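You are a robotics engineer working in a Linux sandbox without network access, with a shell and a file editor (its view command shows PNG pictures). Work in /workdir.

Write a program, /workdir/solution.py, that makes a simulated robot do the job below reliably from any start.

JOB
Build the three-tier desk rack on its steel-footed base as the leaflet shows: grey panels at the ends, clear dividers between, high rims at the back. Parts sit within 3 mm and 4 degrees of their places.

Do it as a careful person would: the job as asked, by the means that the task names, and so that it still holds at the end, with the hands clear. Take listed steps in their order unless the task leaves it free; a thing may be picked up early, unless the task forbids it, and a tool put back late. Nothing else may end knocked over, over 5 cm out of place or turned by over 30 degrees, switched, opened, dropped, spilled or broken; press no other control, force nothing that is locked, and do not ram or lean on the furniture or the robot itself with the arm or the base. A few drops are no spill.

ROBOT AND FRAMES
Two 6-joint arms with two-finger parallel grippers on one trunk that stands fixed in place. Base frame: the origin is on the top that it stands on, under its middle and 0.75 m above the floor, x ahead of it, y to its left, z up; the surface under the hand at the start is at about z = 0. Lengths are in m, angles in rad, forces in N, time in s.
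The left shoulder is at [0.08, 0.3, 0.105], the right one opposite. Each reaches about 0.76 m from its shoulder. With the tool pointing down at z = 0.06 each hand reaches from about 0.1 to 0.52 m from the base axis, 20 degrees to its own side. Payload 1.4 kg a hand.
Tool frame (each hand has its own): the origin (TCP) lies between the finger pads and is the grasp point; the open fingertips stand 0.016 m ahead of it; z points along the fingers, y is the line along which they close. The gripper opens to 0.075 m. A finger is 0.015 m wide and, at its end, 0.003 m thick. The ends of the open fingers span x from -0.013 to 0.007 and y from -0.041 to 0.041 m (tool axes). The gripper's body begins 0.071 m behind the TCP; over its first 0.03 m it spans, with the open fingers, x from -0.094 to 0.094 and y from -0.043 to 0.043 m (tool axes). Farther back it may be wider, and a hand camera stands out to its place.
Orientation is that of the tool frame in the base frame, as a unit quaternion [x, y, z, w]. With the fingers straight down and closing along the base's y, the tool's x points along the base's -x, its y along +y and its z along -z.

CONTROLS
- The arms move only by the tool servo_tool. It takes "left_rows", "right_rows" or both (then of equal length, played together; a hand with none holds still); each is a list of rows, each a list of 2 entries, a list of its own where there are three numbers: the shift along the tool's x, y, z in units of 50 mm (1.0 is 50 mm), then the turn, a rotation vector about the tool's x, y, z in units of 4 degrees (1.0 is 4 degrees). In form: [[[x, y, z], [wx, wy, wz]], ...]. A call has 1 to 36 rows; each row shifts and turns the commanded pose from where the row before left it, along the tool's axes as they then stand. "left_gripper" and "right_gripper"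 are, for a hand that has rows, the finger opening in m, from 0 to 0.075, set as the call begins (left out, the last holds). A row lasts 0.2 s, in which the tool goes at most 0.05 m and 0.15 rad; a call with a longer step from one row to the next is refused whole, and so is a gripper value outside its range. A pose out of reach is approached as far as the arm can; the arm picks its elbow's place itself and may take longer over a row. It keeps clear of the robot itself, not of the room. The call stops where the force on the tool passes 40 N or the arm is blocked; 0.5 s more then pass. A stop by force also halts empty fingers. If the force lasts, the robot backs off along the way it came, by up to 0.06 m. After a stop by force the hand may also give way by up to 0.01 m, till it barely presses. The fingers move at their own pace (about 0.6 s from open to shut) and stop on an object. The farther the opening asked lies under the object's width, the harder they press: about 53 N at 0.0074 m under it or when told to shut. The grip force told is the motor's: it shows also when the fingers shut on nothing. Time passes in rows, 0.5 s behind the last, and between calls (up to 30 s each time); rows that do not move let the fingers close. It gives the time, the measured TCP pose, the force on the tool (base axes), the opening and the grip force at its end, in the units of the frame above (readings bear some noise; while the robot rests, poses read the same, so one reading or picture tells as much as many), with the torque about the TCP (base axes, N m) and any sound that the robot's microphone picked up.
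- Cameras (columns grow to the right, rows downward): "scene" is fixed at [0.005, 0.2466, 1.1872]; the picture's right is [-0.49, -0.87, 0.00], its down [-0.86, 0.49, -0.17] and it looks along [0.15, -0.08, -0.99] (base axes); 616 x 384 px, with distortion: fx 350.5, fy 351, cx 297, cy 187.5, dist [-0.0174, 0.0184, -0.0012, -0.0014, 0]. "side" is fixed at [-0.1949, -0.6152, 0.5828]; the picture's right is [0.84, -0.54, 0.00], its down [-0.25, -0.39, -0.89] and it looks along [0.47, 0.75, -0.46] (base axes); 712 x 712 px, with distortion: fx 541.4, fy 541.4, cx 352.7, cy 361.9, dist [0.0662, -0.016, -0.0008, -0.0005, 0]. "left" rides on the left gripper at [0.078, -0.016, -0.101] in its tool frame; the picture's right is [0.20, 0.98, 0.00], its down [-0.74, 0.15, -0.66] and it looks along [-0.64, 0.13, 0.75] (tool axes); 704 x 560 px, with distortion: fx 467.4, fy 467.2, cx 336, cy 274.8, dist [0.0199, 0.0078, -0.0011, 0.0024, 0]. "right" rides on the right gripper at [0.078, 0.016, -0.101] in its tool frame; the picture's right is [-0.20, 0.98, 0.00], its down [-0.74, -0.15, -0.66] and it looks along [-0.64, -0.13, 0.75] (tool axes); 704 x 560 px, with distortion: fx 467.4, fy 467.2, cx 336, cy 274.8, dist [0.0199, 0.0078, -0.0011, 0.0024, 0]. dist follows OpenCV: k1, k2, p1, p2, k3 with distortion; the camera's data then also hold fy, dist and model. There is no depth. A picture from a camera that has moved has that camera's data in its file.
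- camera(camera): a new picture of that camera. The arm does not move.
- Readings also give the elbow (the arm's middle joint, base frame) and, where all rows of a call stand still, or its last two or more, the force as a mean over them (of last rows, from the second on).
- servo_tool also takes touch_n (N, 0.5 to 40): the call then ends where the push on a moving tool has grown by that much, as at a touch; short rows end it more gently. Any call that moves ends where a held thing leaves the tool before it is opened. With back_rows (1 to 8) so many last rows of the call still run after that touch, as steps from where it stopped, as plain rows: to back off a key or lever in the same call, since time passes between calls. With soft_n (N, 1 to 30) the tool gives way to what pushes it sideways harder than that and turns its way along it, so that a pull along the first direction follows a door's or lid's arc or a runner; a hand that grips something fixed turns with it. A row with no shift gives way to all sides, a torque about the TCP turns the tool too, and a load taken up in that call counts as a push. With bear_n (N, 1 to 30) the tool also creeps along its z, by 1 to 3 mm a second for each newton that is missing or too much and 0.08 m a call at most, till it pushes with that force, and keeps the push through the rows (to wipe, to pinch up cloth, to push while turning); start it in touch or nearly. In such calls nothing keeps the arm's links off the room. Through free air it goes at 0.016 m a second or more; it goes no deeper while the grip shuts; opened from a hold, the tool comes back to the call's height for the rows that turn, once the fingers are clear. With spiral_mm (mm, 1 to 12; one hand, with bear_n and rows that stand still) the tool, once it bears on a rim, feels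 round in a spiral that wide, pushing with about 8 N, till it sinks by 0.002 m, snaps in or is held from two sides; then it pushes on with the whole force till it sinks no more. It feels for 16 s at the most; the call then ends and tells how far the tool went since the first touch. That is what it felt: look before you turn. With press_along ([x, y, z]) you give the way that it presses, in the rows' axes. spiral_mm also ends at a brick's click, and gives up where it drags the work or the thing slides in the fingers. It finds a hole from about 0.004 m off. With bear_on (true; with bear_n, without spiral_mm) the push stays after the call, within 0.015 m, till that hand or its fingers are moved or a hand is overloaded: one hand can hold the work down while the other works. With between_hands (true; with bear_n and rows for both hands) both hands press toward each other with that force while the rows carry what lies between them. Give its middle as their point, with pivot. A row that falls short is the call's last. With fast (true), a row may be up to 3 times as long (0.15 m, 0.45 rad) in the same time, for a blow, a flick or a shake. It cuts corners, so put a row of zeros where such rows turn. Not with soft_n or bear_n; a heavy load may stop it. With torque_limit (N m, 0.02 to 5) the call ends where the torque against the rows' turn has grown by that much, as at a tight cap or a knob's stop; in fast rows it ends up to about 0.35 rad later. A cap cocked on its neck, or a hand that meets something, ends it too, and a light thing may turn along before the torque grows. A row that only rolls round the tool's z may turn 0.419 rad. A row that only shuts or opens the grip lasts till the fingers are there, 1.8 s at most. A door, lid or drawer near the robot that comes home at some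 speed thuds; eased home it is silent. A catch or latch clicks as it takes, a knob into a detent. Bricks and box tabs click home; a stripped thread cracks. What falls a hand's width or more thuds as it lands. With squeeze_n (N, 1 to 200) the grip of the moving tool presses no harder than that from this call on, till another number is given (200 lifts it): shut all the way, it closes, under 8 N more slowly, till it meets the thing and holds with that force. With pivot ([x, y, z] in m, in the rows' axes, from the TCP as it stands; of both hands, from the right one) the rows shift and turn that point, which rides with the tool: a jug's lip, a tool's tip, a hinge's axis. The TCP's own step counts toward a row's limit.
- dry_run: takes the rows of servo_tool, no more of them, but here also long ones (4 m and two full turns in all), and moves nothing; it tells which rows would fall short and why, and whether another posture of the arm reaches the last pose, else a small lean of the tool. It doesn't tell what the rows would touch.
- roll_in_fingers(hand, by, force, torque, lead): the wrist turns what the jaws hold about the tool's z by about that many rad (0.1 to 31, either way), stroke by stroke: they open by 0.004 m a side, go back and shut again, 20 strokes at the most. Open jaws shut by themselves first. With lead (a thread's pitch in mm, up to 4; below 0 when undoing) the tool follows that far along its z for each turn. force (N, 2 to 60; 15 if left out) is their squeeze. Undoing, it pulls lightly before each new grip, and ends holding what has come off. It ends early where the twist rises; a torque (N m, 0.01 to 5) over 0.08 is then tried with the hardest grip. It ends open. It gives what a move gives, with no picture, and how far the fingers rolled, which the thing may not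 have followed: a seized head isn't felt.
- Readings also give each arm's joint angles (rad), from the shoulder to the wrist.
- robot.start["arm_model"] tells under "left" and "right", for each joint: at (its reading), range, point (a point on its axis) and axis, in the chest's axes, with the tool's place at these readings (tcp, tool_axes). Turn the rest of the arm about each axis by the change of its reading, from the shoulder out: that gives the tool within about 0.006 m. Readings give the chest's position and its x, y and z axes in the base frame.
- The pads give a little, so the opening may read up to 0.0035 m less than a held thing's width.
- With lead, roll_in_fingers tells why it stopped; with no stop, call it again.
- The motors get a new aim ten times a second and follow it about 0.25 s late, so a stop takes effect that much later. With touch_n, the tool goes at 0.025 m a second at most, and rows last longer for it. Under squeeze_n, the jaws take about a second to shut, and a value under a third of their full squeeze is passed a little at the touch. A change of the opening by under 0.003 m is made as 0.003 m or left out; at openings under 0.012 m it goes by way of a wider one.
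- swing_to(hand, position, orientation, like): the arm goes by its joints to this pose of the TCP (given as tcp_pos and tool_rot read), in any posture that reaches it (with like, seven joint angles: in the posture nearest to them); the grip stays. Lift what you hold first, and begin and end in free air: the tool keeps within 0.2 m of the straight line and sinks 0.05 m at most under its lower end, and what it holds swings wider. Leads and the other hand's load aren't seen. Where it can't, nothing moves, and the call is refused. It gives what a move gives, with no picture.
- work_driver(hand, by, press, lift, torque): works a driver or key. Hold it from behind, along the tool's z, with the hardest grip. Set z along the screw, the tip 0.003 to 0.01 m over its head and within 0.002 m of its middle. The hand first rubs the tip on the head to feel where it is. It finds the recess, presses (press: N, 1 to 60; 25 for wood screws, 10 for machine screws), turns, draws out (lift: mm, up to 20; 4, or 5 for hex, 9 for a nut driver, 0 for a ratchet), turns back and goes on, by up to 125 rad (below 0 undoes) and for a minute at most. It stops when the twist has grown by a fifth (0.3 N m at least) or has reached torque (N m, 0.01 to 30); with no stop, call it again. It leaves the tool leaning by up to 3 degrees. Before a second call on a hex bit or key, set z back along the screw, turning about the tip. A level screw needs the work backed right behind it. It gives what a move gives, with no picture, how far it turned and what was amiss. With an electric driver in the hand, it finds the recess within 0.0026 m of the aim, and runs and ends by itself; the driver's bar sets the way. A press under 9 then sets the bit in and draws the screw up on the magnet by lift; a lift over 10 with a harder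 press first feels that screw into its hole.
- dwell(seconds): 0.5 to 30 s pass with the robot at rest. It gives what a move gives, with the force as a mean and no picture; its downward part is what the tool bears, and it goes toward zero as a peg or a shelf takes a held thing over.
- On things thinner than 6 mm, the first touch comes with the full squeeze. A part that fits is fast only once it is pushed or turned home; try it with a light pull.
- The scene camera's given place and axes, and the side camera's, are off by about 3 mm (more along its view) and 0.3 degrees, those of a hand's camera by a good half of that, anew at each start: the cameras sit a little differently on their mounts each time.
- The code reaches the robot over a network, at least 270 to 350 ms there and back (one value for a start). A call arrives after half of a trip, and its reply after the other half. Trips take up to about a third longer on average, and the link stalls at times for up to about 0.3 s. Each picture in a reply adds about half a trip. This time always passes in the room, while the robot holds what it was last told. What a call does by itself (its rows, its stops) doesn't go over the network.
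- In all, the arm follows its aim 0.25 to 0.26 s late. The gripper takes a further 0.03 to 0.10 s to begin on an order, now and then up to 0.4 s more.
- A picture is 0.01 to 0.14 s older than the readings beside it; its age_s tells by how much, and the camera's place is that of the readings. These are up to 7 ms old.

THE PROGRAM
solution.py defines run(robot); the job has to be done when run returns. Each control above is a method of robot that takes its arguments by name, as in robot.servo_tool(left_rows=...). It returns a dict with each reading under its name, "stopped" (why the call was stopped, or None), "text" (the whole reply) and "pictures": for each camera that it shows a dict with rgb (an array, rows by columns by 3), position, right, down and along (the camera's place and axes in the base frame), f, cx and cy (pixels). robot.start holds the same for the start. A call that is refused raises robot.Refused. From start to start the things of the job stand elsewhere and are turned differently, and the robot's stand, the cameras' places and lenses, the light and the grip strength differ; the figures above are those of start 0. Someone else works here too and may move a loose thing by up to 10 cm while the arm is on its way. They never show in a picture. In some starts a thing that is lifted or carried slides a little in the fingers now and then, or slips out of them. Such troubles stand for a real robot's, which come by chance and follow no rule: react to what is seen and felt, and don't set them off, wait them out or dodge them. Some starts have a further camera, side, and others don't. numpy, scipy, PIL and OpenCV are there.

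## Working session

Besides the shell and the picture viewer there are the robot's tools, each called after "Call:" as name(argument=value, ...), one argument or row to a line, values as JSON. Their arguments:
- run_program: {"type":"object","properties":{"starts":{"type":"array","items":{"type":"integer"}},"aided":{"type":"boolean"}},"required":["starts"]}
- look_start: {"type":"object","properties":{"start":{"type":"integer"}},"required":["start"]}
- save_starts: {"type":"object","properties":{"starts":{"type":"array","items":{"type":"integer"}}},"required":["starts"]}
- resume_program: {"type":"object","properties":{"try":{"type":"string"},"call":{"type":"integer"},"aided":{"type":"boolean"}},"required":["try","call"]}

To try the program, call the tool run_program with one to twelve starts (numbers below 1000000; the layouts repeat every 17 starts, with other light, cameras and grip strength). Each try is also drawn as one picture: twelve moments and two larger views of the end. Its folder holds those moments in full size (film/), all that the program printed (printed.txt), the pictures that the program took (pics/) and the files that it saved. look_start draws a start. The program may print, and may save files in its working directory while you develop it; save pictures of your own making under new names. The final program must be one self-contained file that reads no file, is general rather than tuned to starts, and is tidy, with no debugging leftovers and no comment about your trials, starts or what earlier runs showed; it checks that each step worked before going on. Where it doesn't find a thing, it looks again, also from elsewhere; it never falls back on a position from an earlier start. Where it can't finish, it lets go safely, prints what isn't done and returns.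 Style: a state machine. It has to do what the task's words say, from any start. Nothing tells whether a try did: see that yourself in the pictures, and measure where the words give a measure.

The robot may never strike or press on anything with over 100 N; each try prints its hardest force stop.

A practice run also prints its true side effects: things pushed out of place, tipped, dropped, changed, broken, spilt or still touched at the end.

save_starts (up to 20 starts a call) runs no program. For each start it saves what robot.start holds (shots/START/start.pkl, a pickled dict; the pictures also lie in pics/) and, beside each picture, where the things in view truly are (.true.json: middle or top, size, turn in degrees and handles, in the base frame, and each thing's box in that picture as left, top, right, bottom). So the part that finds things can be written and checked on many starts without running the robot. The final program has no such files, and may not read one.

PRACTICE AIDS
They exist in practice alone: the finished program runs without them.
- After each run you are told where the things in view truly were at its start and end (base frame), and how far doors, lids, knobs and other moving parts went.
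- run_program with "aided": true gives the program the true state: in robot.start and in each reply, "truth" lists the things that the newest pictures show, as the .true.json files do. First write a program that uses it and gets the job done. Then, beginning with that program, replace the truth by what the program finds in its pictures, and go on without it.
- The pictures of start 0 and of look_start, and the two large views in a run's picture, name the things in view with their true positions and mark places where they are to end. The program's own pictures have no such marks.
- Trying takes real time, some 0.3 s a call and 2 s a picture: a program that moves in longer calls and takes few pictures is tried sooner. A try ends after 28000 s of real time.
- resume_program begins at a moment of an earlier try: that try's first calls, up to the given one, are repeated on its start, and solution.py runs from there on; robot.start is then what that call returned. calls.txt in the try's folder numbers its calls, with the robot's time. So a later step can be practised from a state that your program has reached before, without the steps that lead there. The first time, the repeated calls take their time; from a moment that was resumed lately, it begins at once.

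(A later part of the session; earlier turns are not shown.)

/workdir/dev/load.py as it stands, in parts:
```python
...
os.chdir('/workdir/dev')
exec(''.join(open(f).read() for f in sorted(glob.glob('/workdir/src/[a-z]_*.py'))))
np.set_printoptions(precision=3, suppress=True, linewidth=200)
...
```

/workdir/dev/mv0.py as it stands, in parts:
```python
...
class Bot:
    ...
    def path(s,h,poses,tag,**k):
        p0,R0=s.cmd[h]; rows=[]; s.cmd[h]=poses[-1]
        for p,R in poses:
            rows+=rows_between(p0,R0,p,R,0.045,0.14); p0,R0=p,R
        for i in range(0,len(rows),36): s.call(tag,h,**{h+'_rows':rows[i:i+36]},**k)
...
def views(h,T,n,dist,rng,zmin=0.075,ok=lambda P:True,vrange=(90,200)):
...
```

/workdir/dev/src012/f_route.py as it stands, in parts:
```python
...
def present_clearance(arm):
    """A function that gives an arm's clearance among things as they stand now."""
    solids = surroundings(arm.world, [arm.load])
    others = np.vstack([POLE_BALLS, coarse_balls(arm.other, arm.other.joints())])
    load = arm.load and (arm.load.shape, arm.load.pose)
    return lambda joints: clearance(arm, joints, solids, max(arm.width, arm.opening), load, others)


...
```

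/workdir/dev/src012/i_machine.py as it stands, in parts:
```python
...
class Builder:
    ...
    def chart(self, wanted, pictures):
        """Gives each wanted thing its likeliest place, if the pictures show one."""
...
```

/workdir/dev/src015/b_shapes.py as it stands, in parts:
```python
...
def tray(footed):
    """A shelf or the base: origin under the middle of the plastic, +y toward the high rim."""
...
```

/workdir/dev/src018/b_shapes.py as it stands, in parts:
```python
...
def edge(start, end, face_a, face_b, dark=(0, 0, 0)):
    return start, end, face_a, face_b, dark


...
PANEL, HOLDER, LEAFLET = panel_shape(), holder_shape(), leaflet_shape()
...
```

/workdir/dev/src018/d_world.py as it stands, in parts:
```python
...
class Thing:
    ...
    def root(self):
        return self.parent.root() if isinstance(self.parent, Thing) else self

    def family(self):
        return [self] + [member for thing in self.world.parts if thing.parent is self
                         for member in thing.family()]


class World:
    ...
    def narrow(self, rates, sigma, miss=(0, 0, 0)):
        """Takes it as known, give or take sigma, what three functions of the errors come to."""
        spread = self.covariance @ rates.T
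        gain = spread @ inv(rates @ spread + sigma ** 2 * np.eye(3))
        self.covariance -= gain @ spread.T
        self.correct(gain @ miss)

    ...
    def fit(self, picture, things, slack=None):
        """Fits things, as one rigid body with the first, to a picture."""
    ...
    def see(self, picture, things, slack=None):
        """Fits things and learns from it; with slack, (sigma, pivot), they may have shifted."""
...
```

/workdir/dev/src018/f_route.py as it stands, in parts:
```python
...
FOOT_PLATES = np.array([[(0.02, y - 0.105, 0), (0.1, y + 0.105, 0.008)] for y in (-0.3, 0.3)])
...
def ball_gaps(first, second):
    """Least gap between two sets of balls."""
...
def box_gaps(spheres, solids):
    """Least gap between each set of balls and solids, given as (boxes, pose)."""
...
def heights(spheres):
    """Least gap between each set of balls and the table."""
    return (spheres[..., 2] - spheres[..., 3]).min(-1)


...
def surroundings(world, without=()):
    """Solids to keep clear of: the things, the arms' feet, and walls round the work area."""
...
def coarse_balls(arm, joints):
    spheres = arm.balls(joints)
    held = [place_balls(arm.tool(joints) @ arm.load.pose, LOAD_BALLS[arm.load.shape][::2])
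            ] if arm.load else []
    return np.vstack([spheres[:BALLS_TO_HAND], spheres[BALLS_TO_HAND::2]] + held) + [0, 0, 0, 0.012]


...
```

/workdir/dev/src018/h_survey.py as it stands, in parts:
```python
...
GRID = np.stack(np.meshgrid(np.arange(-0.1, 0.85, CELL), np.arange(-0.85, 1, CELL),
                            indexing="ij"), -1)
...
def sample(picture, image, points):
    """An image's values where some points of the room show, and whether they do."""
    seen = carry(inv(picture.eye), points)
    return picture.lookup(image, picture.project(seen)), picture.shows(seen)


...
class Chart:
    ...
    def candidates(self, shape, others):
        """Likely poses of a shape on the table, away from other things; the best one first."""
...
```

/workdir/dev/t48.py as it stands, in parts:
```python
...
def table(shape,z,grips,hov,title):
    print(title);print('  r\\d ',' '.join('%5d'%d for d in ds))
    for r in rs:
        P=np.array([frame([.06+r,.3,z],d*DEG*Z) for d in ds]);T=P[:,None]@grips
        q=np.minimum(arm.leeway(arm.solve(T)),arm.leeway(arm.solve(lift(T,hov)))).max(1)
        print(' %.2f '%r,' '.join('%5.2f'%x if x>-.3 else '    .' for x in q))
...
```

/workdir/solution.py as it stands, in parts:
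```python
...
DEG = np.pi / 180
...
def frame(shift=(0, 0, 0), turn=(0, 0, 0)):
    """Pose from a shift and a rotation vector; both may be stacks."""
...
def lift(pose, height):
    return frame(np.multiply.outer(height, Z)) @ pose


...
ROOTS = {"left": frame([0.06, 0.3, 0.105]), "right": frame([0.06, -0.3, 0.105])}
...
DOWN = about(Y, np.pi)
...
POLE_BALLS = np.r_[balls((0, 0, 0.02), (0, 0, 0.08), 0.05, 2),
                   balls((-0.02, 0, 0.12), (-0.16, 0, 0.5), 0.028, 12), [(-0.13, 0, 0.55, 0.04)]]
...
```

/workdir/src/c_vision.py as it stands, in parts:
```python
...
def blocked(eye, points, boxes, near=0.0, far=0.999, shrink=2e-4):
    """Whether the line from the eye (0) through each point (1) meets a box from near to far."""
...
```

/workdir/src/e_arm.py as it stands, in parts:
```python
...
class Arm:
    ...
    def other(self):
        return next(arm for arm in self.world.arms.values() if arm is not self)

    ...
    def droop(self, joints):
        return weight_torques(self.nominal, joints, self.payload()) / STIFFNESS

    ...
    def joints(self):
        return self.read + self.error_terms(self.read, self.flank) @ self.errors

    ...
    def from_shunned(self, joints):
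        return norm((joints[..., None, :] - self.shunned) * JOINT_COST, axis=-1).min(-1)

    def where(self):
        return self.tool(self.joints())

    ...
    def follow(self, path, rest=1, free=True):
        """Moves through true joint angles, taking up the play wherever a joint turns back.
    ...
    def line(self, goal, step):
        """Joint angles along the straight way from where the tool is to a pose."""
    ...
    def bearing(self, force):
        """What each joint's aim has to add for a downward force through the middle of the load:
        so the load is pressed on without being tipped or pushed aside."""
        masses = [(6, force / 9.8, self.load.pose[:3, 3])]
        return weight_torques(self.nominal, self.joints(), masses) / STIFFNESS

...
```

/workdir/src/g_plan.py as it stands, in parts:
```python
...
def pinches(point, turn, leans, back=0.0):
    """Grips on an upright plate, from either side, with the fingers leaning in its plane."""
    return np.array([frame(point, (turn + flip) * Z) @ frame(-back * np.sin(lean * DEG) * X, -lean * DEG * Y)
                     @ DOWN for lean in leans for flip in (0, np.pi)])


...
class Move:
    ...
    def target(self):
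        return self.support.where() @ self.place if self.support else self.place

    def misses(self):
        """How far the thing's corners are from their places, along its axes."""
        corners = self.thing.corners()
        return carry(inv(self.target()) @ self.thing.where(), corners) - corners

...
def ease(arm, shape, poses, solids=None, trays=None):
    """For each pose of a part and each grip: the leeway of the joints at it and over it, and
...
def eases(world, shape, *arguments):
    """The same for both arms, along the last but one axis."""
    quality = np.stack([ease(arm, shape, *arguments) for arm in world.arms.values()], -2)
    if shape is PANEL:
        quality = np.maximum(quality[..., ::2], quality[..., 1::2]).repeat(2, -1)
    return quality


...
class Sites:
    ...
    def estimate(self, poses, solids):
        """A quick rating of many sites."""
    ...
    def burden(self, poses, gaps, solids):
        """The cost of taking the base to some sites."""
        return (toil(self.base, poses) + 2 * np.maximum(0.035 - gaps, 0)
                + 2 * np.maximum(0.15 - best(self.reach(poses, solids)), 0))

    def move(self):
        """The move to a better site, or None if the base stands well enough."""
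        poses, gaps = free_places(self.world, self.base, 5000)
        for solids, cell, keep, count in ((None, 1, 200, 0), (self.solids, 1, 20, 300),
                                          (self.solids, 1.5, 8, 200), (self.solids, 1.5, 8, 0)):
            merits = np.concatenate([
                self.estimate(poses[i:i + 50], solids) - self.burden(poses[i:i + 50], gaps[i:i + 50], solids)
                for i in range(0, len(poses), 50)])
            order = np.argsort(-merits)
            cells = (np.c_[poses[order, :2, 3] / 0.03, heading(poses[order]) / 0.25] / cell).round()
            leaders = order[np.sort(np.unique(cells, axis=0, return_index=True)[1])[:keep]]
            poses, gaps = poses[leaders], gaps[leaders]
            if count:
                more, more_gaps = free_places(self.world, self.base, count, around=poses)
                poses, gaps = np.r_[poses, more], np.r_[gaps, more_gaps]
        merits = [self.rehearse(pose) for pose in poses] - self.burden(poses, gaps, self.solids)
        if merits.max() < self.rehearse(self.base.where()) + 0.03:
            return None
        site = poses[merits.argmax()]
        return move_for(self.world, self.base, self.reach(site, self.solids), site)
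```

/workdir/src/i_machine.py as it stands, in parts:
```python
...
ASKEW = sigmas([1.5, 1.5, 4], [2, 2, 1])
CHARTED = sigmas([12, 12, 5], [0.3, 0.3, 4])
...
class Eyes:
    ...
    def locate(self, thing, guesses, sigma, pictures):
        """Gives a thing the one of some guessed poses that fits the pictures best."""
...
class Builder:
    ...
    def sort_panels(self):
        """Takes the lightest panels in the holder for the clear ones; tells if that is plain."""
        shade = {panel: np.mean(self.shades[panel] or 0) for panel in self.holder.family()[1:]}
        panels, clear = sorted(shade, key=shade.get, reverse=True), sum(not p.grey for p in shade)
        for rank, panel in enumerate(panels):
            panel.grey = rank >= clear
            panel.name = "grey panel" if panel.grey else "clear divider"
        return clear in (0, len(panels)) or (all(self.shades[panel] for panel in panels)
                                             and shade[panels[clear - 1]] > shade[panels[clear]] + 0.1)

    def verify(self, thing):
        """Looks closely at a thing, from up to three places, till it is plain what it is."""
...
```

```bash
cd /workdir && cat src/h_survey.py; dev/build.sh dev/dbg.py dev/dbg2.py; time dev/fk.sh 0 3; dev/build.sh
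```

```text
# ---------------------------------------------------------------- finding things anywhere

CELL = 0.006
GRID = np.stack(np.meshgrid(np.arange(-0.1, 0.85, CELL), np.arange(-0.85, 1, CELL),
                            indexing="ij"), -1)


def patch(x, y, z=0.0):
    """Points that fill a level rectangle, given as two ranges."""
    axes = [np.linspace(*span, int(1.5 * (span[1] - span[0]) / CELL) + 1) for span in (x, y)]
    return np.array([(u, v, z) for u in axes[0] for v in axes[1]])


def ring(x, y, width, z=0.0):
    points = patch((-x - width, x + width), (-y - width, y + width), z)
    return points[(abs(points[:, :2]) > [x, y]).any(1)]


def card_line(x, z):
    y = -0.096 + 0.156 * z / 0.265
    return patch(x, (y - 0.004, y + 0.004), z)


def card_sides(z):
    return np.vstack([card_line((-0.25, -0.22), z), card_line((0.22, 0.25), z)])


SIGNS = {
    SHELF: [("black", patch((-0.146, 0.146), (-0.048, 0.048), 0.03), 0.5),
            ("bare", ring(0.155, 0.057, 0.018, 0.03), -0.5)],
    HOLDER: [("bare", np.vstack([patch((x - 0.002, x + 0.002), (-0.042, 0.042), z)
                                 for x in HOLDER_SLOTS / 1000]), 0.25) for z in (0.03, 0.1)]
    + [("bare", ring(0.118, 0.05, 0.025, z), -0.25) for z in (0.03, 0.1)],
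    LEAFLET: [("bare", patch((-0.2, 0.2), (-0.094, -0.07)), 0.2),
              ("bare", patch((-0.2, 0.2), (-0.125, -0.1)), -0.2)]
    + [sign for z in (0.03, 0.1, 0.24) for sign in (("pale", card_line((-0.205, 0.205), z), 0.1),
                                                    ("pale", card_sides(z), -0.1))],
}
LEDGE = np.vstack([patch((-0.15, 0.15), (y, y)) for y in (-0.0555, 0.0555)]
                  + [patch((x, x), (-0.05, 0.05)) for x in (-0.1535, 0.1535)])
PANEL_RIM = patch((-0.001, 0.001), (-0.04, 0.04), 0.049)
PANEL_FACE = carry(about(Y, np.pi / 2), patch((-0.036, 0.018), (-0.034, 0.034)))


def sample(picture, image, points):
    """An image's values where some points of the room show, and whether they do."""
    seen = carry(inv(picture.eye), points)
    return picture.lookup(image, picture.project(seen)), picture.shows(seen)


def tones(picture):
    """For each pixel, from -1 to 1: how unlike the table top it is in colour, and how black."""
    blurred = cv2.GaussianBlur(picture.log, (0, 0), 3 if picture.name in SIDES else 0.5)
    both = np.dstack([blurred[..., 0] - blurred[..., 2], blurred.mean(2)])
    values, shown = sample(picture, both, patch((0, 0.55), (-0.4, 0.6)))
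    values = values[shown] if shown.sum() > 50 else both.reshape(-1, 2)
    warmth, light = np.median(values[values[:, 0] >= np.percentile(values[:, 0], 75)], 0)
    return np.clip(np.dstack([0.55 - both[..., 0] / warmth, light - both[..., 1] - 0.5]) / 0.2, -1, 1)


def cell_gaps(solids, height):
    return box_gaps(np.dstack([GRID, np.tile([height, 0], GRID.shape[:2] + (1,))])[..., None, :], solids)


class Chart:
    """Maps of the table from above, at several heights, fused from many pictures."""

    def __init__(self):
        self.open = cell_gaps([(FOOT_PLATES, np.eye(4))], 0) > 0.005
        self.views = {points[0, 2]: [] for signs in SIGNS.values() for _, points, _ in signs}
        self.scores = {}

    def add(self, picture):
        image, self.scores = tones(picture), {}
        for height, views in self.views.items():
            values, shown = sample(picture, image, np.dstack([GRID, np.full(self.open.shape, height)]))
            views.append((np.float16(values), shown & self.open))

    def layer(self, height, tone):
        """A cell is empty if any picture shows the table through it, and 0 if none shows it."""
        values, shown = map(np.array, zip(*self.views[height]))
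        bare = np.where(shown, values[..., 0], 1).min(0) * shown.any(0)
        black = (values[..., 1] * shown).sum(0) / np.maximum(shown.sum(0), 1)
        return np.float32(np.minimum(bare, {"bare": 1, "black": black, "pale": 0.5 - black}[tone]))

    def match(self, signs, yaws):
        """For each heading and cell: how well the signs of a shape fit there."""
        total = np.zeros((len(yaws), *self.open.shape), np.float32)
        for tone, points, weight in signs:
            layer = self.layer(points[0, 2], tone)
            for scores, yaw in zip(total, yaws):
                cells = np.round(carry(about(Z, yaw), points)[:, :2] / CELL).astype(int)
                reach = abs(cells).max()
                kernel = np.zeros((2 * reach + 1,) * 2, np.float32)
                np.add.at(kernel, tuple((cells + reach).T), weight / len(points))
                scores += cv2.filter2D(layer, -1, kernel, borderType=cv2.BORDER_CONSTANT)
        return total

    def candidates(self, shape, others):
        """Likely poses of a shape on the table, away from other things; the best one first."""
        shape = SHELF if shape is BASE else shape
        if shape not in self.scores:
            yaws = np.arange(-180, 180 if shape is LEAFLET else 0, 3) * DEG
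            scores = self.match(SIGNS[shape], yaws)
            self.scores[shape] = scores.max(0), yaws[scores.argmax(0)]
        scores, yaws = self.scores[shape]
        solids = [(other.shape.boxes, other.where()) for other in others]
        scores = scores * (cell_gaps(solids, 0.015) > 0.035)
        peaks = scores >= np.maximum(cv2.dilate(scores, np.ones((5, 5))), max(0.25, scores.max() - 0.2))
        return [frame(np.r_[GRID[peaks][i], 0], yaws[peaks][i] * Z) for i in np.argsort(-scores[peaks])]


def values_on(picture, image, thing, points):
    """An image's values at those of some points of a thing that nothing hides."""
    points = carry(thing.where(), points)
    values, shown = sample(picture, image, points)
    for screen in thing.world.things:
        if screen is not thing or thing.shape is not PANEL:
            back = inv(screen.where())
            shown &= ~blocked((back @ picture.eye)[:3, 3], carry(back, points), screen.shape.boxes,
                              shrink=-0.0015)
    return list(values[shown])


def lightness(picture, panels):
    """For each panel: how much lighter than the others its rim and its face look, if they show."""
    image, shades = picture.log.mean(2), {panel: [] for panel in panels}
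    for points in (PANEL_RIM, PANEL_FACE):
        values = {panel: values_on(picture, image, panel, points) for panel in panels}
        light = {panel: np.median(seen) for panel, seen in values.items() if len(seen) > 3}
        if len(light) >= len(panels) - 1:
            for panel, value in light.items():
                shades[panel].append(value - np.median(list(light.values())))
    return shades
0: 10 moves; == finish  #290 t563 real 115;  1 The rack is built.;
3: 9 moves; == finish  #265 t481 real 86;  1 The rack is built.;
real	1m56.198s
user	3m17.796s
sys	0m1.867s
```

```bash
cd /workdir && awk 'length>100 {print FILENAME":"FNR": "length}' src/*.py | wc -l; awk 'length>100 {print FILENAME":"FNR":"$0}' src/*.py
```

```text
36
src/b_shapes.py:72:        edges += [edge((s * t, v * w, u * h), (s * tip_t, v * tip_w, u * tip_h), face, v * Y + u * Z)
src/c_vision.py:115:            rim = shape.black[i] & (a ^ b)[i] & ~blocked(eye, shape.points[i], shape.boxes, 1.001, 9)
src/c_vision.py:235:            self.pose, self.score, self.support, self.information = pose, score, support, information
src/d_world.py:51:        self.world.narrow(np.eye(self.world.size)[self.slot][2:5] * scale[:, None], 0.0004, miss * scale)
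src/e_arm.py:212:        lead, driven, offset = self.aim - before + self.droop(last), np.zeros(6, bool), last - before
src/e_arm.py:280:        self.follow(np.r_[path, path[-1] + np.outer([0.3, 0.6, 1], self.bearing(force))], 2, free=False)
src/f_route.py:59:    walls = np.array([[(0.7, -2, -1), (2, 2, 2)], [(-2, max(0.66, across.max() + 0.15), -1), (2, 2, 2)],
src/f_route.py:62:        (thing.shape.boxes + 0.008 * (thing.shape is LEAFLET) * np.array([[-1], [1]]), thing.where())
src/f_route.py:100:    solids, others = surroundings(arm.world, [arm.load]), coarse_balls(arm.other, arm.other.joints())
src/f_route.py:250:    aside, away = rng.normal(0, [0.17, 0.3, 0], (count, 3)), rng.uniform(0.72 * distance, 0.65, count)
src/g_plan.py:7:    return np.array([frame(point, (turn + flip) * Z) @ frame(-back * np.sin(lean * DEG) * X, -lean * DEG * Y)
src/g_plan.py:17:END_GRIPS = np.concatenate([pinches((x, 0, 0.046), np.pi / 2, (0, 20, 40)) for x in (-0.1478, 0.1478)])
src/g_plan.py:75:        quality -= 0.25 * np.exp(-(np.minimum(*arm.from_shunned(np.array([joints, above]))) / 0.3) ** 2)
src/g_plan.py:103:        at_pick, at_place = ease(move.arm, PANEL, np.array([thing.where(), move.target()]), solids)[:, pair]
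src/g_plan.py:126:    trunks = np.vstack([POLE_BALLS[:1]] + [np.r_[root[:2, 3], 0.02, 0.05] for root in ROOTS.values()])
src/g_plan.py:127:    gaps = np.minimum(box_gaps(spheres, surroundings(world, [thing, *gone])), ball_gaps(spheres, trunks))
src/g_plan.py:163:    quality = np.minimum(picks[:, None], eases(world, PANEL, tray.where() @ seats, surroundings(world)))
src/g_plan.py:275:                self.estimate(poses[i:i + 50], solids) - self.burden(poses[i:i + 50], gaps[i:i + 50], solids)
src/h_survey.py:60:    return np.clip(np.dstack([0.55 - both[..., 0] / warmth, light - both[..., 1] - 0.5]) / 0.2, -1, 1)
src/h_survey.py:64:    return box_gaps(np.dstack([GRID, np.tile([height, 0], GRID.shape[:2] + (1,))])[..., None, :], solids)
src/h_survey.py:78:            values, shown = sample(picture, image, np.dstack([GRID, np.full(self.open.shape, height)]))
src/h_survey.py:111:        peaks = scores >= np.maximum(cv2.dilate(scores, np.ones((5, 5))), max(0.25, scores.max() - 0.2))
src/h_survey.py:112:        return [frame(np.r_[GRID[peaks][i], 0], yaws[peaks][i] * Z) for i in np.argsort(-scores[peaks])]
src/i_machine.py:40:                fits[thing] = world.see(picture, [thing], (ASKEW, np.eye(4)) if thing is loose else None)
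src/i_machine.py:63:            trials.append((guess, [self.world.fit(picture, thing.family()) for picture in pictures]))
src/i_machine.py:74:        slips = [frame(depth * down, angle * DEG * Y) for depth in (0, 0.018) for angle in range(-40, 41, 20)]
src/i_machine.py:103:            scores.append(sum(self.world.fit(picture, thing.family()).score for picture in pictures))
src/i_machine.py:109:        """Gives each wanted thing its likeliest place by a chart and the fixed cameras' pictures."""
src/i_machine.py:113:            guesses = chart.candidates(thing.shape, world.things)[:6 if thing.shape is HOLDER else 1]
src/i_machine.py:143:            self.locate(thing, thing.pose @ frame(np.outer([0, -0.044, 0.044], X)), CHARTED, [picture])
src/i_machine.py:229:                                             and shade[panels[clear - 1]] > shade[panels[clear]] + 0.1)
src/i_machine.py:286:        """Takes it that the thing has fallen straight down: on a place of its move, or the table."""
src/i_machine.py:302:            gaps = np.minimum(box_gaps(spheres, surroundings(self.world, [arm.load])), heights(spheres))
src/i_machine.py:303:            arm.follow(arm.line(lift(arm.where(), -depths[(gaps <= 0).argmax()]), 0.005), free=False)
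src/i_machine.py:329:        self.unverified += [thing for thing in wanted if thing not in self.unverified + [self.leaflet]]
src/i_machine.py:453:            near, high = abs(move.misses()[::2, :2]).max() < 0.008, move.misses()[:, 2].min() > low + 0.005
```

```bash
cd /workdir && cp -r src dev/src019 && cat > dev/wrap.py <<'EOF'
import re
def sub(f, old, new):
    p='/workdir/src/'+f; s=open(p).read()
    assert s.count(old)==1, (f, old, s.count(old))
    open(p,'w').write(s.replace(old,new))
sub('b_shapes.py', """        edges += [edge((s * t, v * w, u * h), (s * tip_t, v * tip_w, u * tip_h), face, v * Y + u * Z)
                  for v in (-1, 1)]""", """        edges += [edge((s * t, v * w, u * h), (s * tip_t, v * tip_w, u * tip_h),
                       face, v * Y + u * Z) for v in (-1, 1)]""")
sub('c_vision.py', """            rim = shape.black[i] & (a ^ b)[i] & ~blocked(eye, shape.points[i], shape.boxes, 1.001, 9)
""", """            backed = blocked(eye, shape.points[i], shape.boxes, 1.001, 9)
            rim = shape.black[i] & (a ^ b)[i] & ~backed
""")
sub('c_vision.py', """            self.pose, self.score, self.support, self.information = pose, score, support, information
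""", """            self.pose, self.information = pose, information
            self.score, self.support = score, support
""")
sub('d_world.py', """        self.world.narrow(np.eye(self.world.size)[self.slot][2:5] * scale[:, None], 0.0004, miss * scale)
""", """        rates = np.eye(self.world.size)[self.slot][2:5]
        self.world.narrow(rates * scale[:, None], 0.0004, miss * scale)
""")
sub('e_arm.py', """        lead, driven, offset = self.aim - before + self.droop(last), np.zeros(6, bool), last - before
""", """        lead, offset = self.aim - before + self.droop(last), last - before
        driven = np.zeros(6, bool)
""")
sub('e_arm.py', """        self.follow(np.r_[path, path[-1] + np.outer([0.3, 0.6, 1], self.bearing(force))], 2, free=False)
""", """        ramp = path[-1] + np.outer([0.3, 0.6, 1], self.bearing(force))
        self.follow(np.r_[path, ramp], 2, free=False)
""")
sub('f_route.py', """    walls = np.array([[(0.7, -2, -1), (2, 2, 2)], [(-2, max(0.66, across.max() + 0.15), -1), (2, 2, 2)],
                      [(-2, -2, -1), (2, min(-0.66, across.min() - 0.15), 2)]])
    return [(np.r_[walls, FOOT_PLATES], np.eye(4))] + [
        (thing.shape.boxes + 0.008 * (thing.shape is LEAFLET) * np.array([[-1], [1]]), thing.where())
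""", """    left, right = max(0.66, across.max() + 0.15), min(-0.66, across.min() - 0.15)
    walls = np.array([[(0.7, -2, -1), (2, 2, 2)], [(-2, left, -1), (2, 2, 2)],
                      [(-2, -2, -1), (2, right, 2)]])
    padding = np.array([[-0.008], [0.008]])
    return [(np.r_[walls, FOOT_PLATES], np.eye(4))] + [
        (thing.shape.boxes + (thing.shape is LEAFLET) * padding, thing.where())
""")
sub('f_route.py', """    solids, others = surroundings(arm.world, [arm.load]), coarse_balls(arm.other, arm.other.joints())
""", """    solids = surroundings(arm.world, [arm.load])
    others = coarse_balls(arm.other, arm.other.joints())
""")
sub('f_route.py', """    aside, away = rng.normal(0, [0.17, 0.3, 0], (count, 3)), rng.uniform(0.72 * distance, 0.65, count)
""", """    aside = rng.normal(0, [0.17, 0.3, 0], (count, 3))
    away = rng.uniform(0.72 * distance, 0.65, count)
""")
sub('g_plan.py', """    return np.array([frame(point, (turn + flip) * Z) @ frame(-back * np.sin(lean * DEG) * X, -lean * DEG * Y)
                     @ DOWN for lean in leans for flip in (0, np.pi)])
""", """    return np.array([frame(point, (turn + flip) * Z)
                     @ frame(-back * np.sin(lean * DEG) * X, -lean * DEG * Y) @ DOWN
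                     for lean in leans for flip in (0, np.pi)])
""")
sub('g_plan.py', """END_GRIPS = np.concatenate([pinches((x, 0, 0.046), np.pi / 2, (0, 20, 40)) for x in (-0.1478, 0.1478)])
""", """END_GRIPS = np.concatenate([pinches((x, 0, 0.046), np.pi / 2, (0, 20, 40))
                            for x in (-0.1478, 0.1478)])
""")
sub('g_plan.py', """        quality -= 0.25 * np.exp(-(np.minimum(*arm.from_shunned(np.array([joints, above]))) / 0.3) ** 2)
""", """        from_trouble = np.minimum(*arm.from_shunned(np.array([joints, above])))
        quality -= 0.25 * np.exp(-(from_trouble / 0.3) ** 2)
""")
sub('g_plan.py', """        at_pick, at_place = ease(move.arm, PANEL, np.array([thing.where(), move.target()]), solids)[:, pair]
""", """        ends = np.array([thing.where(), move.target()])
        at_pick, at_place = ease(move.arm, PANEL, ends, solids)[:, pair]
""")
sub('g_plan.py', """    trunks = np.vstack([POLE_BALLS[:1]] + [np.r_[root[:2, 3], 0.02, 0.05] for root in ROOTS.values()])
    gaps = np.minimum(box_gaps(spheres, surroundings(world, [thing, *gone])), ball_gaps(spheres, trunks))
""", """    trunks = np.array([POLE_BALLS[0]] + [np.r_[root[:2, 3], 0.02, 0.05] for root in ROOTS.values()])
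    gaps = np.minimum(box_gaps(spheres, surroundings(world, [thing, *gone])),
                      ball_gaps(spheres, trunks))
""")
sub('g_plan.py', """    quality = np.minimum(picks[:, None], eases(world, PANEL, tray.where() @ seats, surroundings(world)))
""", """    at_seats = eases(world, PANEL, tray.where() @ seats, surroundings(world))
    quality = np.minimum(picks[:, None], at_seats)
""")
sub('g_plan.py', """            merits = np.concatenate([
                self.estimate(poses[i:i + 50], solids) - self.burden(poses[i:i + 50], gaps[i:i + 50], solids)
                for i in range(0, len(poses), 50)])
""", """            batches = [slice(i, i + 50) for i in range(0, len(poses), 50)]
            merits = np.concatenate([self.estimate(poses[i], solids)
                                     - self.burden(poses[i], gaps[i], solids) for i in batches])
""")
sub('h_survey.py', """    return np.clip(np.dstack([0.55 - both[..., 0] / warmth, light - both[..., 1] - 0.5]) / 0.2, -1, 1)
""", """    unlike, black = 0.55 - both[..., 0] / warmth, light - both[..., 1] - 0.5
    return np.clip(np.dstack([unlike, black]) / 0.2, -1, 1)
""")
sub('h_survey.py', """    return box_gaps(np.dstack([GRID, np.tile([height, 0], GRID.shape[:2] + (1,))])[..., None, :], solids)
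""", """    dots = np.dstack([GRID, np.tile([height, 0], GRID.shape[:2] + (1,))])
    return box_gaps(dots[..., None, :], solids)
""")
sub('h_survey.py', """            values, shown = sample(picture, image, np.dstack([GRID, np.full(self.open.shape, height)]))
""", """            points = np.dstack([GRID, np.full(self.open.shape, height)])
            values, shown = sample(picture, image, points)
""")
sub('h_survey.py', """        peaks = scores >= np.maximum(cv2.dilate(scores, np.ones((5, 5))), max(0.25, scores.max() - 0.2))
        return [frame(np.r_[GRID[peaks][i], 0], yaws[peaks][i] * Z) for i in np.argsort(-scores[peaks])]
""", """        least = max(0.25, scores.max() - 0.2)
        peaks = scores >= np.maximum(cv2.dilate(scores, np.ones((5, 5))), least)
        return [frame(np.r_[GRID[peaks][i], 0], yaws[peaks][i] * Z)
                for i in np.argsort(-scores[peaks])]
""")
sub('i_machine.py', """                fits[thing] = world.see(picture, [thing], (ASKEW, np.eye(4)) if thing is loose else None)
""", """                slack = (ASKEW, np.eye(4)) if thing is loose else None
                fits[thing] = world.see(picture, [thing], slack)
""")
sub('i_machine.py', """            trials.append((guess, [self.world.fit(picture, thing.family()) for picture in pictures]))
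""", """            fits = [self.world.fit(picture, thing.family()) for picture in pictures]
            trials.append((guess, fits))
""")
sub('i_machine.py', """        slips = [frame(depth * down, angle * DEG * Y) for depth in (0, 0.018) for angle in range(-40, 41, 20)]
""", """        slips = [frame(depth * down, angle * DEG * Y)
                 for depth in (0, 0.018) for angle in range(-40, 41, 20)]
""")
sub('i_machine.py', """            scores.append(sum(self.world.fit(picture, thing.family()).score for picture in pictures))
""", """            fits = [self.world.fit(picture, thing.family()) for picture in pictures]
            scores.append(sum(fit.score for fit in fits))
""")
sub('i_machine.py', '''"""Gives each wanted thing its likeliest place by a chart and the fixed cameras' pictures."""''',
 '''"""Gives each wanted thing its likeliest place by a chart and the fixed cameras' views."""''')
sub('i_machine.py', """            guesses = chart.candidates(thing.shape, world.things)[:6 if thing.shape is HOLDER else 1]
""", """            count = 6 if thing.shape is HOLDER else 1
            guesses = chart.candidates(thing.shape, world.things)[:count]
""")
sub('i_machine.py', """            self.locate(thing, thing.pose @ frame(np.outer([0, -0.044, 0.044], X)), CHARTED, [picture])
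""", """            by_a_slot = frame(np.outer([0, -0.044, 0.044], X))
            self.locate(thing, thing.pose @ by_a_slot, CHARTED, [picture])
""")
sub('i_machine.py', """        return clear in (0, len(panels)) or (all(self.shades[panel] for panel in panels)
                                             and shade[panels[clear - 1]] > shade[panels[clear]] + 0.1)
""", """        return clear in (0, len(panels)) or (
            all(self.shades[panel] for panel in panels)
            and shade[panels[clear - 1]] > shade[panels[clear]] + 0.1)
""")
sub('i_machine.py', '''"""Takes it that the thing has fallen straight down: on a place of its move, or the table."""''',
 '''"""Takes it that the thing fell straight down: on a place of its move, or the table."""''')
sub('i_machine.py', """            gaps = np.minimum(box_gaps(spheres, surroundings(self.world, [arm.load])), heights(spheres))
            arm.follow(arm.line(lift(arm.where(), -depths[(gaps <= 0).argmax()]), 0.005), free=False)
""", """            solids = surroundings(self.world, [arm.load])
            depth = depths[(np.minimum(box_gaps(spheres, solids), heights(spheres)) <= 0).argmax()]
            arm.follow(arm.line(lift(arm.where(), -depth), 0.005), free=False)
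""")
sub('i_machine.py', """        self.unverified += [thing for thing in wanted if thing not in self.unverified + [self.leaflet]]
""", """        self.unverified += [thing for thing in wanted
                            if thing not in self.unverified + [self.leaflet]]
""")
sub('i_machine.py', """            near, high = abs(move.misses()[::2, :2]).max() < 0.008, move.misses()[:, 2].min() > low + 0.005
""", """            near = abs(move.misses()[::2, :2]).max() < 0.008
            high = move.misses()[:, 2].min() > low + 0.005
""")
EOF
python dev/wrap.py && awk 'length>100 {print FILENAME":"FNR":"$0}' src/*.py; cp /tmp/fk0 /tmp/fk0.old; cp /tmp/fk3 /tmp/fk3.old; dev/build.sh dev/dbg.py dev/dbg2.py; dev/fk.sh 0 3; dev/build.sh; diff <(sed 's/real [0-9]*//; s/ t[0-9]* / /' /tmp/fk0) <(sed 's/real [0-9]*//; s/ t[0-9]* / /' /tmp/fk0.old) | wc -l; wc solution.py
```

```text
0: 10 moves; == finish  #290 t563 real 126;  1 The rack is built.;
3: 9 moves; == finish  #265 t481 real 92;  1 The rack is built.;
90
  2298  12954 110005 solution.py
```

```bash
cd /workdir; diff <(sed 's/real [0-9]*//; s/ t[0-9]* / /' /tmp/fk0) <(sed 's/real [0-9]*//; s/ t[0-9]* / /' /tmp/fk0.old) | head -12 | cut -c1-200
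```

```text
32,33c32,33
<    viewpoint left ['shelf'] cost 0.24 [-0.17  0.03  1.93  1.34 -0.29  0.36] 0.9s
<    viewpoint right ['shelf'] cost 0.46 [ 1.12  0.45  1.11  1.29  0.29 -0.34] 1.2s
---
>    viewpoint left ['shelf'] cost 0.24 [-0.17  0.03  1.93  1.34 -0.29  0.36] 0.8s
>    viewpoint right ['shelf'] cost 0.46 [ 1.12  0.45  1.11  1.29  0.29 -0.34] 1.1s
37,39c37,39
< <string>:1647: RuntimeWarning: invalid value encountered in divide
<    viewpoint left ['shelf'] cost 0.28 [ 1.4  -0.38  2.05  1.23 -0.22 -1.09] 1.0s
<    viewpoint right ['shelf'] cost 2.80 [ 1.63 -0.03  1.93  0.38 -0.38  1.16] 0.9s
---
> <string>:1632: RuntimeWarning: invalid value encountered in divide
```

Call:
run_program(
  starts=[200,201,202,203,204,205,206,207,208,209],
)

```text
start 200: the program ran to its end; ended at 233 s after 36 calls; force stops 0; side effects: none; picture: runs/020_start200/film.png
truly, at the start (base frame, m): rack base middle [0.202, 0.16, 0.029], turned 83.0 degrees; grey end panel middle [0.243, -0.115, 0.055], turned -90.0 degrees; clear rack divider middle [0.243, -0.159, 0.055], turned -90.0 degrees; grey end panel middle [0.243, -0.203, 0.055], turned -90.0 degrees; black rack shelf middle [0.102, 0.491, 0.025], turned 157.0 degrees; grey end panel middle [0.243, -0.247, 0.055], turned -90.0 degrees; clear rack divider middle [0.243, -0.291, 0.055], turned -90.0 degrees; grey end panel middle [0.243, -0.335, 0.055], turned -90.0 degrees; black rack shelf middle [0.383, 0.248, 0.025], turned -83.0 degrees; leaflet middle [0.522, -0.196, 0.133], turned -92.0 degrees
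truly, at the end (base frame, m): rack base middle [0.202, 0.16, 0.029], turned 83.0 degrees; grey end panel middle [0.243, -0.115, 0.055], turned -90.0 degrees; clear rack divider middle [0.243, -0.159, 0.055], turned -90.0 degrees; grey end panel middle [0.243, -0.203, 0.055], turned -90.0 degrees; black rack shelf middle [0.18, 0.51, 0.025], turned 157.0 degrees; grey end panel middle [0.243, -0.247, 0.055], turned -90.0 degrees; clear rack divider middle [0.243, -0.291, 0.055], turned -90.0 degrees; grey end panel middle [0.243, -0.335, 0.055], turned -90.0 degrees; black rack shelf middle [0.383, 0.248, 0.025], turned -83.0 degrees; leaflet middle [0.522, -0.196, 0.133], turned -92.0 degrees
Setback in choose: index 0 is out of bounds for axis 0 with size 0
Setback in choose: need at least one array to concatenate
Setback in choose: need at least one array to concatenate
Setback in choose: need at least one array to concatenate
Setback in choose: need at least one array to concatenate
Setback in choose: need at least one array to concatenate
Setback in choose: need at least one array to concatenate
Not done; not in place: shelf, shelf, grey panel, clear divider, grey panel

start 201: the program ran to its end; ended at 967 s after 316 calls; force stops 0; side effects: none; picture: runs/020_start201/film.png
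truly, at the start (base frame, m): rack base middle [0.331, -0.135, 0.029], turned -92.0 degrees; grey end panel middle [0.293, -0.365, 0.055], turned -90.0 degrees; clear rack divider middle [0.293, -0.409, 0.055], turned -90.0 degrees; grey end panel middle [0.293, -0.453, 0.055], turned -90.0 degrees; black rack shelf middle [0.188, 0.098, 0.025], turned -88.0 degrees; grey end panel middle [0.293, -0.497, 0.055], turned -90.0 degrees; clear rack divider middle [0.293, -0.541, 0.055], turned -90.0 degrees; grey end panel middle [0.293, -0.585, 0.055], turned -90.0 degrees; black rack shelf middle [0.399, 0.223, 0.025], turned -83.0 degrees; leaflet middle [0.562, -0.493, 0.133], turned -97.0 degrees
truly, at the end (base frame, m): rack base middle [0.411, -0.134, 0.029], turned 161.0 degrees; grey end panel middle [0.294, -0.094, 0.069], turned -19.0 degrees; clear rack divider middle [0.445, -0.146, 0.069], turned -19.0 degrees; grey end panel middle [0.294, -0.094, 0.171], turned -19.0 degrees; black rack shelf middle [0.411, -0.135, 0.135], turned 161.0 degrees; grey end panel middle [0.529, -0.175, 0.069], turned -19.0 degrees; clear rack divider middle [0.445, -0.147, 0.171], turned -19.0 degrees; grey end panel middle [0.529, -0.175, 0.171], turned -19.0 degrees; black rack shelf middle [0.411, -0.135, 0.237], turned 161.0 degrees; leaflet middle [0.562, -0.493, 0.133], turned -97.0 degrees
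The rack is built.

start 202: the program ran to its end; ended at 1028 s after 320 calls; force stops 0; side effects: none; picture: runs/020_start202/film.png
truly, at the start (base frame, m): rack base middle [0.288, 0.197, 0.029], turned -104.0 degrees; grey end panel middle [0.293, -0.015, 0.055], turned -90.0 degrees; clear rack divider middle [0.293, -0.059, 0.055], turned -90.0 degrees; grey end panel middle [0.293, -0.103, 0.055], turned -90.0 degrees; black rack shelf middle [0.176, 0.587, 0.025], turned 110.0 degrees; grey end panel middle [0.293, -0.147, 0.055], turned -90.0 degrees; clear rack divider middle [0.293, -0.191, 0.055], turned -90.0 degrees; grey end panel middle [0.293, -0.235, 0.055], turned -90.0 degrees; black rack shelf middle [0.483, 0.583, 0.025], turned 129.0 degrees; leaflet middle [0.52, 0.033, 0.133], turned -90.0 degrees
truly, at the end (base frame, m): rack base middle [0.233, 0.095, 0.029], turned -6.0 degrees; grey end panel middle [0.356, 0.082, 0.069], turned 174.0 degrees; clear rack divider middle [0.197, 0.1, 0.171], turned -6.0 degrees; grey end panel middle [0.356, 0.082, 0.171], turned -6.0 degrees; black rack shelf middle [0.233, 0.096, 0.135], turned -6.0 degrees; grey end panel middle [0.11, 0.109, 0.171], turned -6.0 degrees; clear rack divider middle [0.197, 0.1, 0.069], turned -6.0 degrees; grey end panel middle [0.11, 0.109, 0.069], turned -6.0 degrees; black rack shelf middle [0.233, 0.095, 0.237], turned -6.0 degrees; leaflet middle [0.52, 0.033, 0.133], turned -90.0 degrees
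The rack is built.

start 203: the program ran to its end; ended at 1129 s after 351 calls; force stops 0; side effects: none; picture: runs/020_start203/film.png
truly, at the start (base frame, m): rack base middle [0.346, 0.317, 0.029], turned -93.0 degrees; grey end panel middle [0.293, 0.135, 0.055], turned -90.0 degrees; clear rack divider middle [0.293, 0.091, 0.055], turned -90.0 degrees; grey end panel middle [0.293, 0.047, 0.055], turned -90.0 degrees; black rack shelf middle [0.135, 0.607, 0.025], turned -101.0 degrees; grey end panel middle [0.293, 0.003, 0.055], turned -90.0 degrees; clear rack divider middle [0.293, -0.041, 0.055], turned -90.0 degrees; grey end panel middle [0.293, -0.085, 0.055], turned -90.0 degrees; black rack shelf middle [0.382, 0.699, 0.025], turned -37.0 degrees; leaflet middle [0.558, 0.124, 0.133], turned -82.0 degrees
truly, at the end (base frame, m): rack base middle [0.36, 0.407, 0.029], turned 64.0 degrees; grey end panel middle [0.306, 0.296, 0.171], turned -116.0 degrees; grey end panel middle [0.306, 0.296, 0.069], turned -116.0 degrees; black rack shelf middle [0.359, 0.408, 0.135], turned 64.0 degrees; grey end panel middle [0.413, 0.52, 0.171], turned -116.0 degrees; clear rack divider middle [0.344, 0.375, 0.171], turned -116.0 degrees; grey end panel middle [0.413, 0.519, 0.069], turned -116.0 degrees; black rack shelf middle [0.359, 0.408, 0.237], turned 64.0 degrees; leaflet middle [0.558, 0.124, 0.133], turned -82.0 degrees
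The rack is built.

start 204: the simulator could not run this start; take another

start 205: the program ran to its end; ended at 1007 s after 338 calls; force stops 0; side effects: none; picture: runs/020_start205/film.png
truly, at the start (base frame, m): rack base middle [0.213, 0.114, 0.029], turned -79.0 degrees; grey end panel middle [0.243, -0.115, 0.055], turned -90.0 degrees; clear rack divider middle [0.243, -0.159, 0.055], turned -90.0 degrees; grey end panel middle [0.243, -0.203, 0.055], turned -90.0 degrees; black rack shelf middle [0.156, 0.528, 0.025], turned -83.0 degrees; grey end panel middle [0.243, -0.247, 0.055], turned -90.0 degrees; clear rack divider middle [0.243, -0.291, 0.055], turned -90.0 degrees; grey end panel middle [0.243, -0.335, 0.055], turned -90.0 degrees; black rack shelf middle [0.467, 0.403, 0.025], turned -91.0 degrees; leaflet middle [0.53, -0.068, 0.133], turned -101.0 degrees
truly, at the end (base frame, m): rack base middle [0.239, 0.021, 0.029], turned -23.0 degrees; grey end panel middle [0.354, -0.027, 0.171], turned -23.0 degrees; clear rack divider middle [0.207, 0.036, 0.171], turned -23.0 degrees; grey end panel middle [0.126, 0.071, 0.171], turned -23.0 degrees; black rack shelf middle [0.24, 0.022, 0.237], turned -23.0 degrees; clear rack divider middle [0.206, 0.036, 0.069], turned -23.0 degrees; grey end panel middle [0.126, 0.07, 0.069], turned -23.0 degrees; black rack shelf middle [0.24, 0.022, 0.135], turned -23.0 degrees; leaflet middle [0.53, -0.068, 0.133], turned -101.0 degrees
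The rack is built.

start 206: the program ran to its end; ended at 980 s after 312 calls; force stops 0; side effects: none; picture: runs/020_start206/film.png
truly, at the start (base frame, m): rack base middle [0.233, 0.358, 0.029], turned -84.0 degrees; grey end panel middle [0.293, 0.135, 0.055], turned -90.0 degrees; clear rack divider middle [0.293, 0.091, 0.055], turned -90.0 degrees; grey end panel middle [0.293, 0.047, 0.055], turned -90.0 degrees; black rack shelf middle [0.184, 0.707, 0.025], turned -76.0 degrees; grey end panel middle [0.293, 0.003, 0.055], turned -90.0 degrees; clear rack divider middle [0.293, -0.041, 0.055], turned -90.0 degrees; grey end panel middle [0.293, -0.085, 0.055], turned -90.0 degrees; black rack shelf middle [0.544, 0.551, 0.025], turned -142.0 degrees; leaflet middle [0.627, 0.13, 0.133], turned -90.0 degrees
truly, at the end (base frame, m): rack base middle [0.335, 0.248, 0.029], turned 155.0 degrees; grey end panel middle [0.223, 0.3, 0.171], turned -25.0 degrees; clear rack divider middle [0.367, 0.232, 0.069], turned -25.0 degrees; grey end panel middle [0.223, 0.301, 0.069], turned -25.0 degrees; black rack shelf middle [0.335, 0.247, 0.135], turned 155.0 degrees; grey end panel middle [0.447, 0.195, 0.069], turned -25.0 degrees; clear rack divider middle [0.367, 0.232, 0.171], turned -25.0 degrees; grey end panel middle [0.447, 0.195, 0.171], turned -25.0 degrees; black rack shelf middle [0.335, 0.248, 0.237], turned 155.0 degrees; leaflet middle [0.627, 0.13, 0.133], turned -90.0 degrees
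The rack is built.

start 207: the program ran to its end; ended at 979 s after 319 calls; force stops 0; side effects: none; picture: runs/020_start207/film.png
truly, at the start (base frame, m): rack base middle [0.295, 0.242, 0.029], turned 136.0 degrees; grey end panel middle [0.293, 0.035, 0.055], turned -90.0 degrees; clear rack divider middle [0.293, -0.009, 0.055], turned -90.0 degrees; grey end panel middle [0.293, -0.053, 0.055], turned -90.0 degrees; black rack shelf middle [0.152, 0.574, 0.025], turned -45.0 degrees; grey end panel middle [0.293, -0.097, 0.055], turned -90.0 degrees; clear rack divider middle [0.293, -0.141, 0.055], turned -90.0 degrees; grey end panel middle [0.293, -0.185, 0.055], turned -90.0 degrees; black rack shelf middle [0.429, 0.627, 0.025], turned -104.0 degrees; leaflet middle [0.584, -0.049, 0.133], turned -94.0 degrees
truly, at the end (base frame, m): rack base middle [0.295, 0.192, 0.029], turned 143.0 degrees; grey end panel middle [0.197, 0.268, 0.171], turned -37.0 degrees; clear rack divider middle [0.324, 0.171, 0.171], turned -37.0 degrees; grey end panel middle [0.394, 0.118, 0.171], turned -37.0 degrees; black rack shelf middle [0.296, 0.193, 0.237], turned 143.0 degrees; clear rack divider middle [0.324, 0.171, 0.069], turned -37.0 degrees; grey end panel middle [0.394, 0.117, 0.069], turned -37.0 degrees; black rack shelf middle [0.296, 0.193, 0.135], turned 143.0 degrees
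The rack is built.

start 208: the program ran to its end; ended at 964 s after 303 calls; force stops 0; side effects: none; picture: runs/020_start208/film.png
truly, at the start (base frame, m): rack base middle [0.243, 0.134, 0.029], turned -70.0 degrees; grey end panel middle [0.243, -0.115, 0.055], turned -90.0 degrees; clear rack divider middle [0.243, -0.159, 0.055], turned -90.0 degrees; grey end panel middle [0.243, -0.203, 0.055], turned -90.0 degrees; black rack shelf middle [0.162, 0.561, 0.025], turned 132.0 degrees; grey end panel middle [0.243, -0.247, 0.055], turned -90.0 degrees; clear rack divider middle [0.243, -0.291, 0.055], turned -90.0 degrees; grey end panel middle [0.243, -0.335, 0.055], turned -90.0 degrees; black rack shelf middle [0.475, 0.388, 0.025], turned 88.0 degrees; leaflet middle [0.517, -0.102, 0.133], turned -94.0 degrees
truly, at the end (base frame, m): rack base middle [0.237, 0.017, 0.029], turned -24.0 degrees; grey end panel middle [0.351, -0.033, 0.171], turned -24.0 degrees; grey end panel middle [0.124, 0.068, 0.171], turned -24.0 degrees; black rack shelf middle [0.237, 0.017, 0.135], turned -24.0 degrees; grey end panel middle [0.351, -0.033, 0.069], turned -24.0 degrees; clear rack divider middle [0.204, 0.032, 0.069], turned -24.0 degrees; grey end panel middle [0.124, 0.067, 0.069], turned -24.0 degrees; black rack shelf middle [0.238, 0.018, 0.237], turned -24.0 degrees; leaflet middle [0.517, -0.102, 0.133], turned -94.0 degrees
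The rack is built.

start 209: the program ran to its end; ended at 951 s after 301 calls; force stops 0; side effects: none; picture: runs/020_start209/film.png
truly, at the start (base frame, m): rack base middle [0.25, 0.034, 0.029], turned 82.0 degrees; grey end panel middle [0.293, -0.165, 0.055], turned -90.0 degrees; clear rack divider middle [0.293, -0.209, 0.055], turned -90.0 degrees; grey end panel middle [0.293, -0.253, 0.055], turned -90.0 degrees; black rack shelf middle [0.185, 0.385, 0.025], turned -91.0 degrees; grey end panel middle [0.293, -0.297, 0.055], turned -90.0 degrees; clear rack divider middle [0.293, -0.341, 0.055], turned -90.0 degrees; grey end panel middle [0.293, -0.385, 0.055], turned -90.0 degrees; black rack shelf middle [0.482, 0.365, 0.025], turned 87.0 degrees; leaflet middle [0.539, -0.212, 0.133], turned -85.0 degrees
truly, at the end (base frame, m): rack base middle [0.233, 0.036, 0.029], turned -36.0 degrees; grey end panel middle [0.133, 0.109, 0.171], turned -36.0 degrees; clear rack divider middle [0.204, 0.057, 0.171], turned -36.0 degrees; grey end panel middle [0.133, 0.109, 0.069], turned -36.0 degrees; black rack shelf middle [0.233, 0.036, 0.237], turned -36.0 degrees; grey end panel middle [0.334, -0.037, 0.069], turned -36.0 degrees; clear rack divider middle [0.204, 0.057, 0.069], turned -36.0 degrees; grey end panel middle [0.334, -0.036, 0.171], turned -36.0 degrees; black rack shelf middle [0.233, 0.036, 0.135], turned -36.0 degrees; leaflet middle [0.539, -0.212, 0.133], turned -85.0 degrees
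The rack is built.
```

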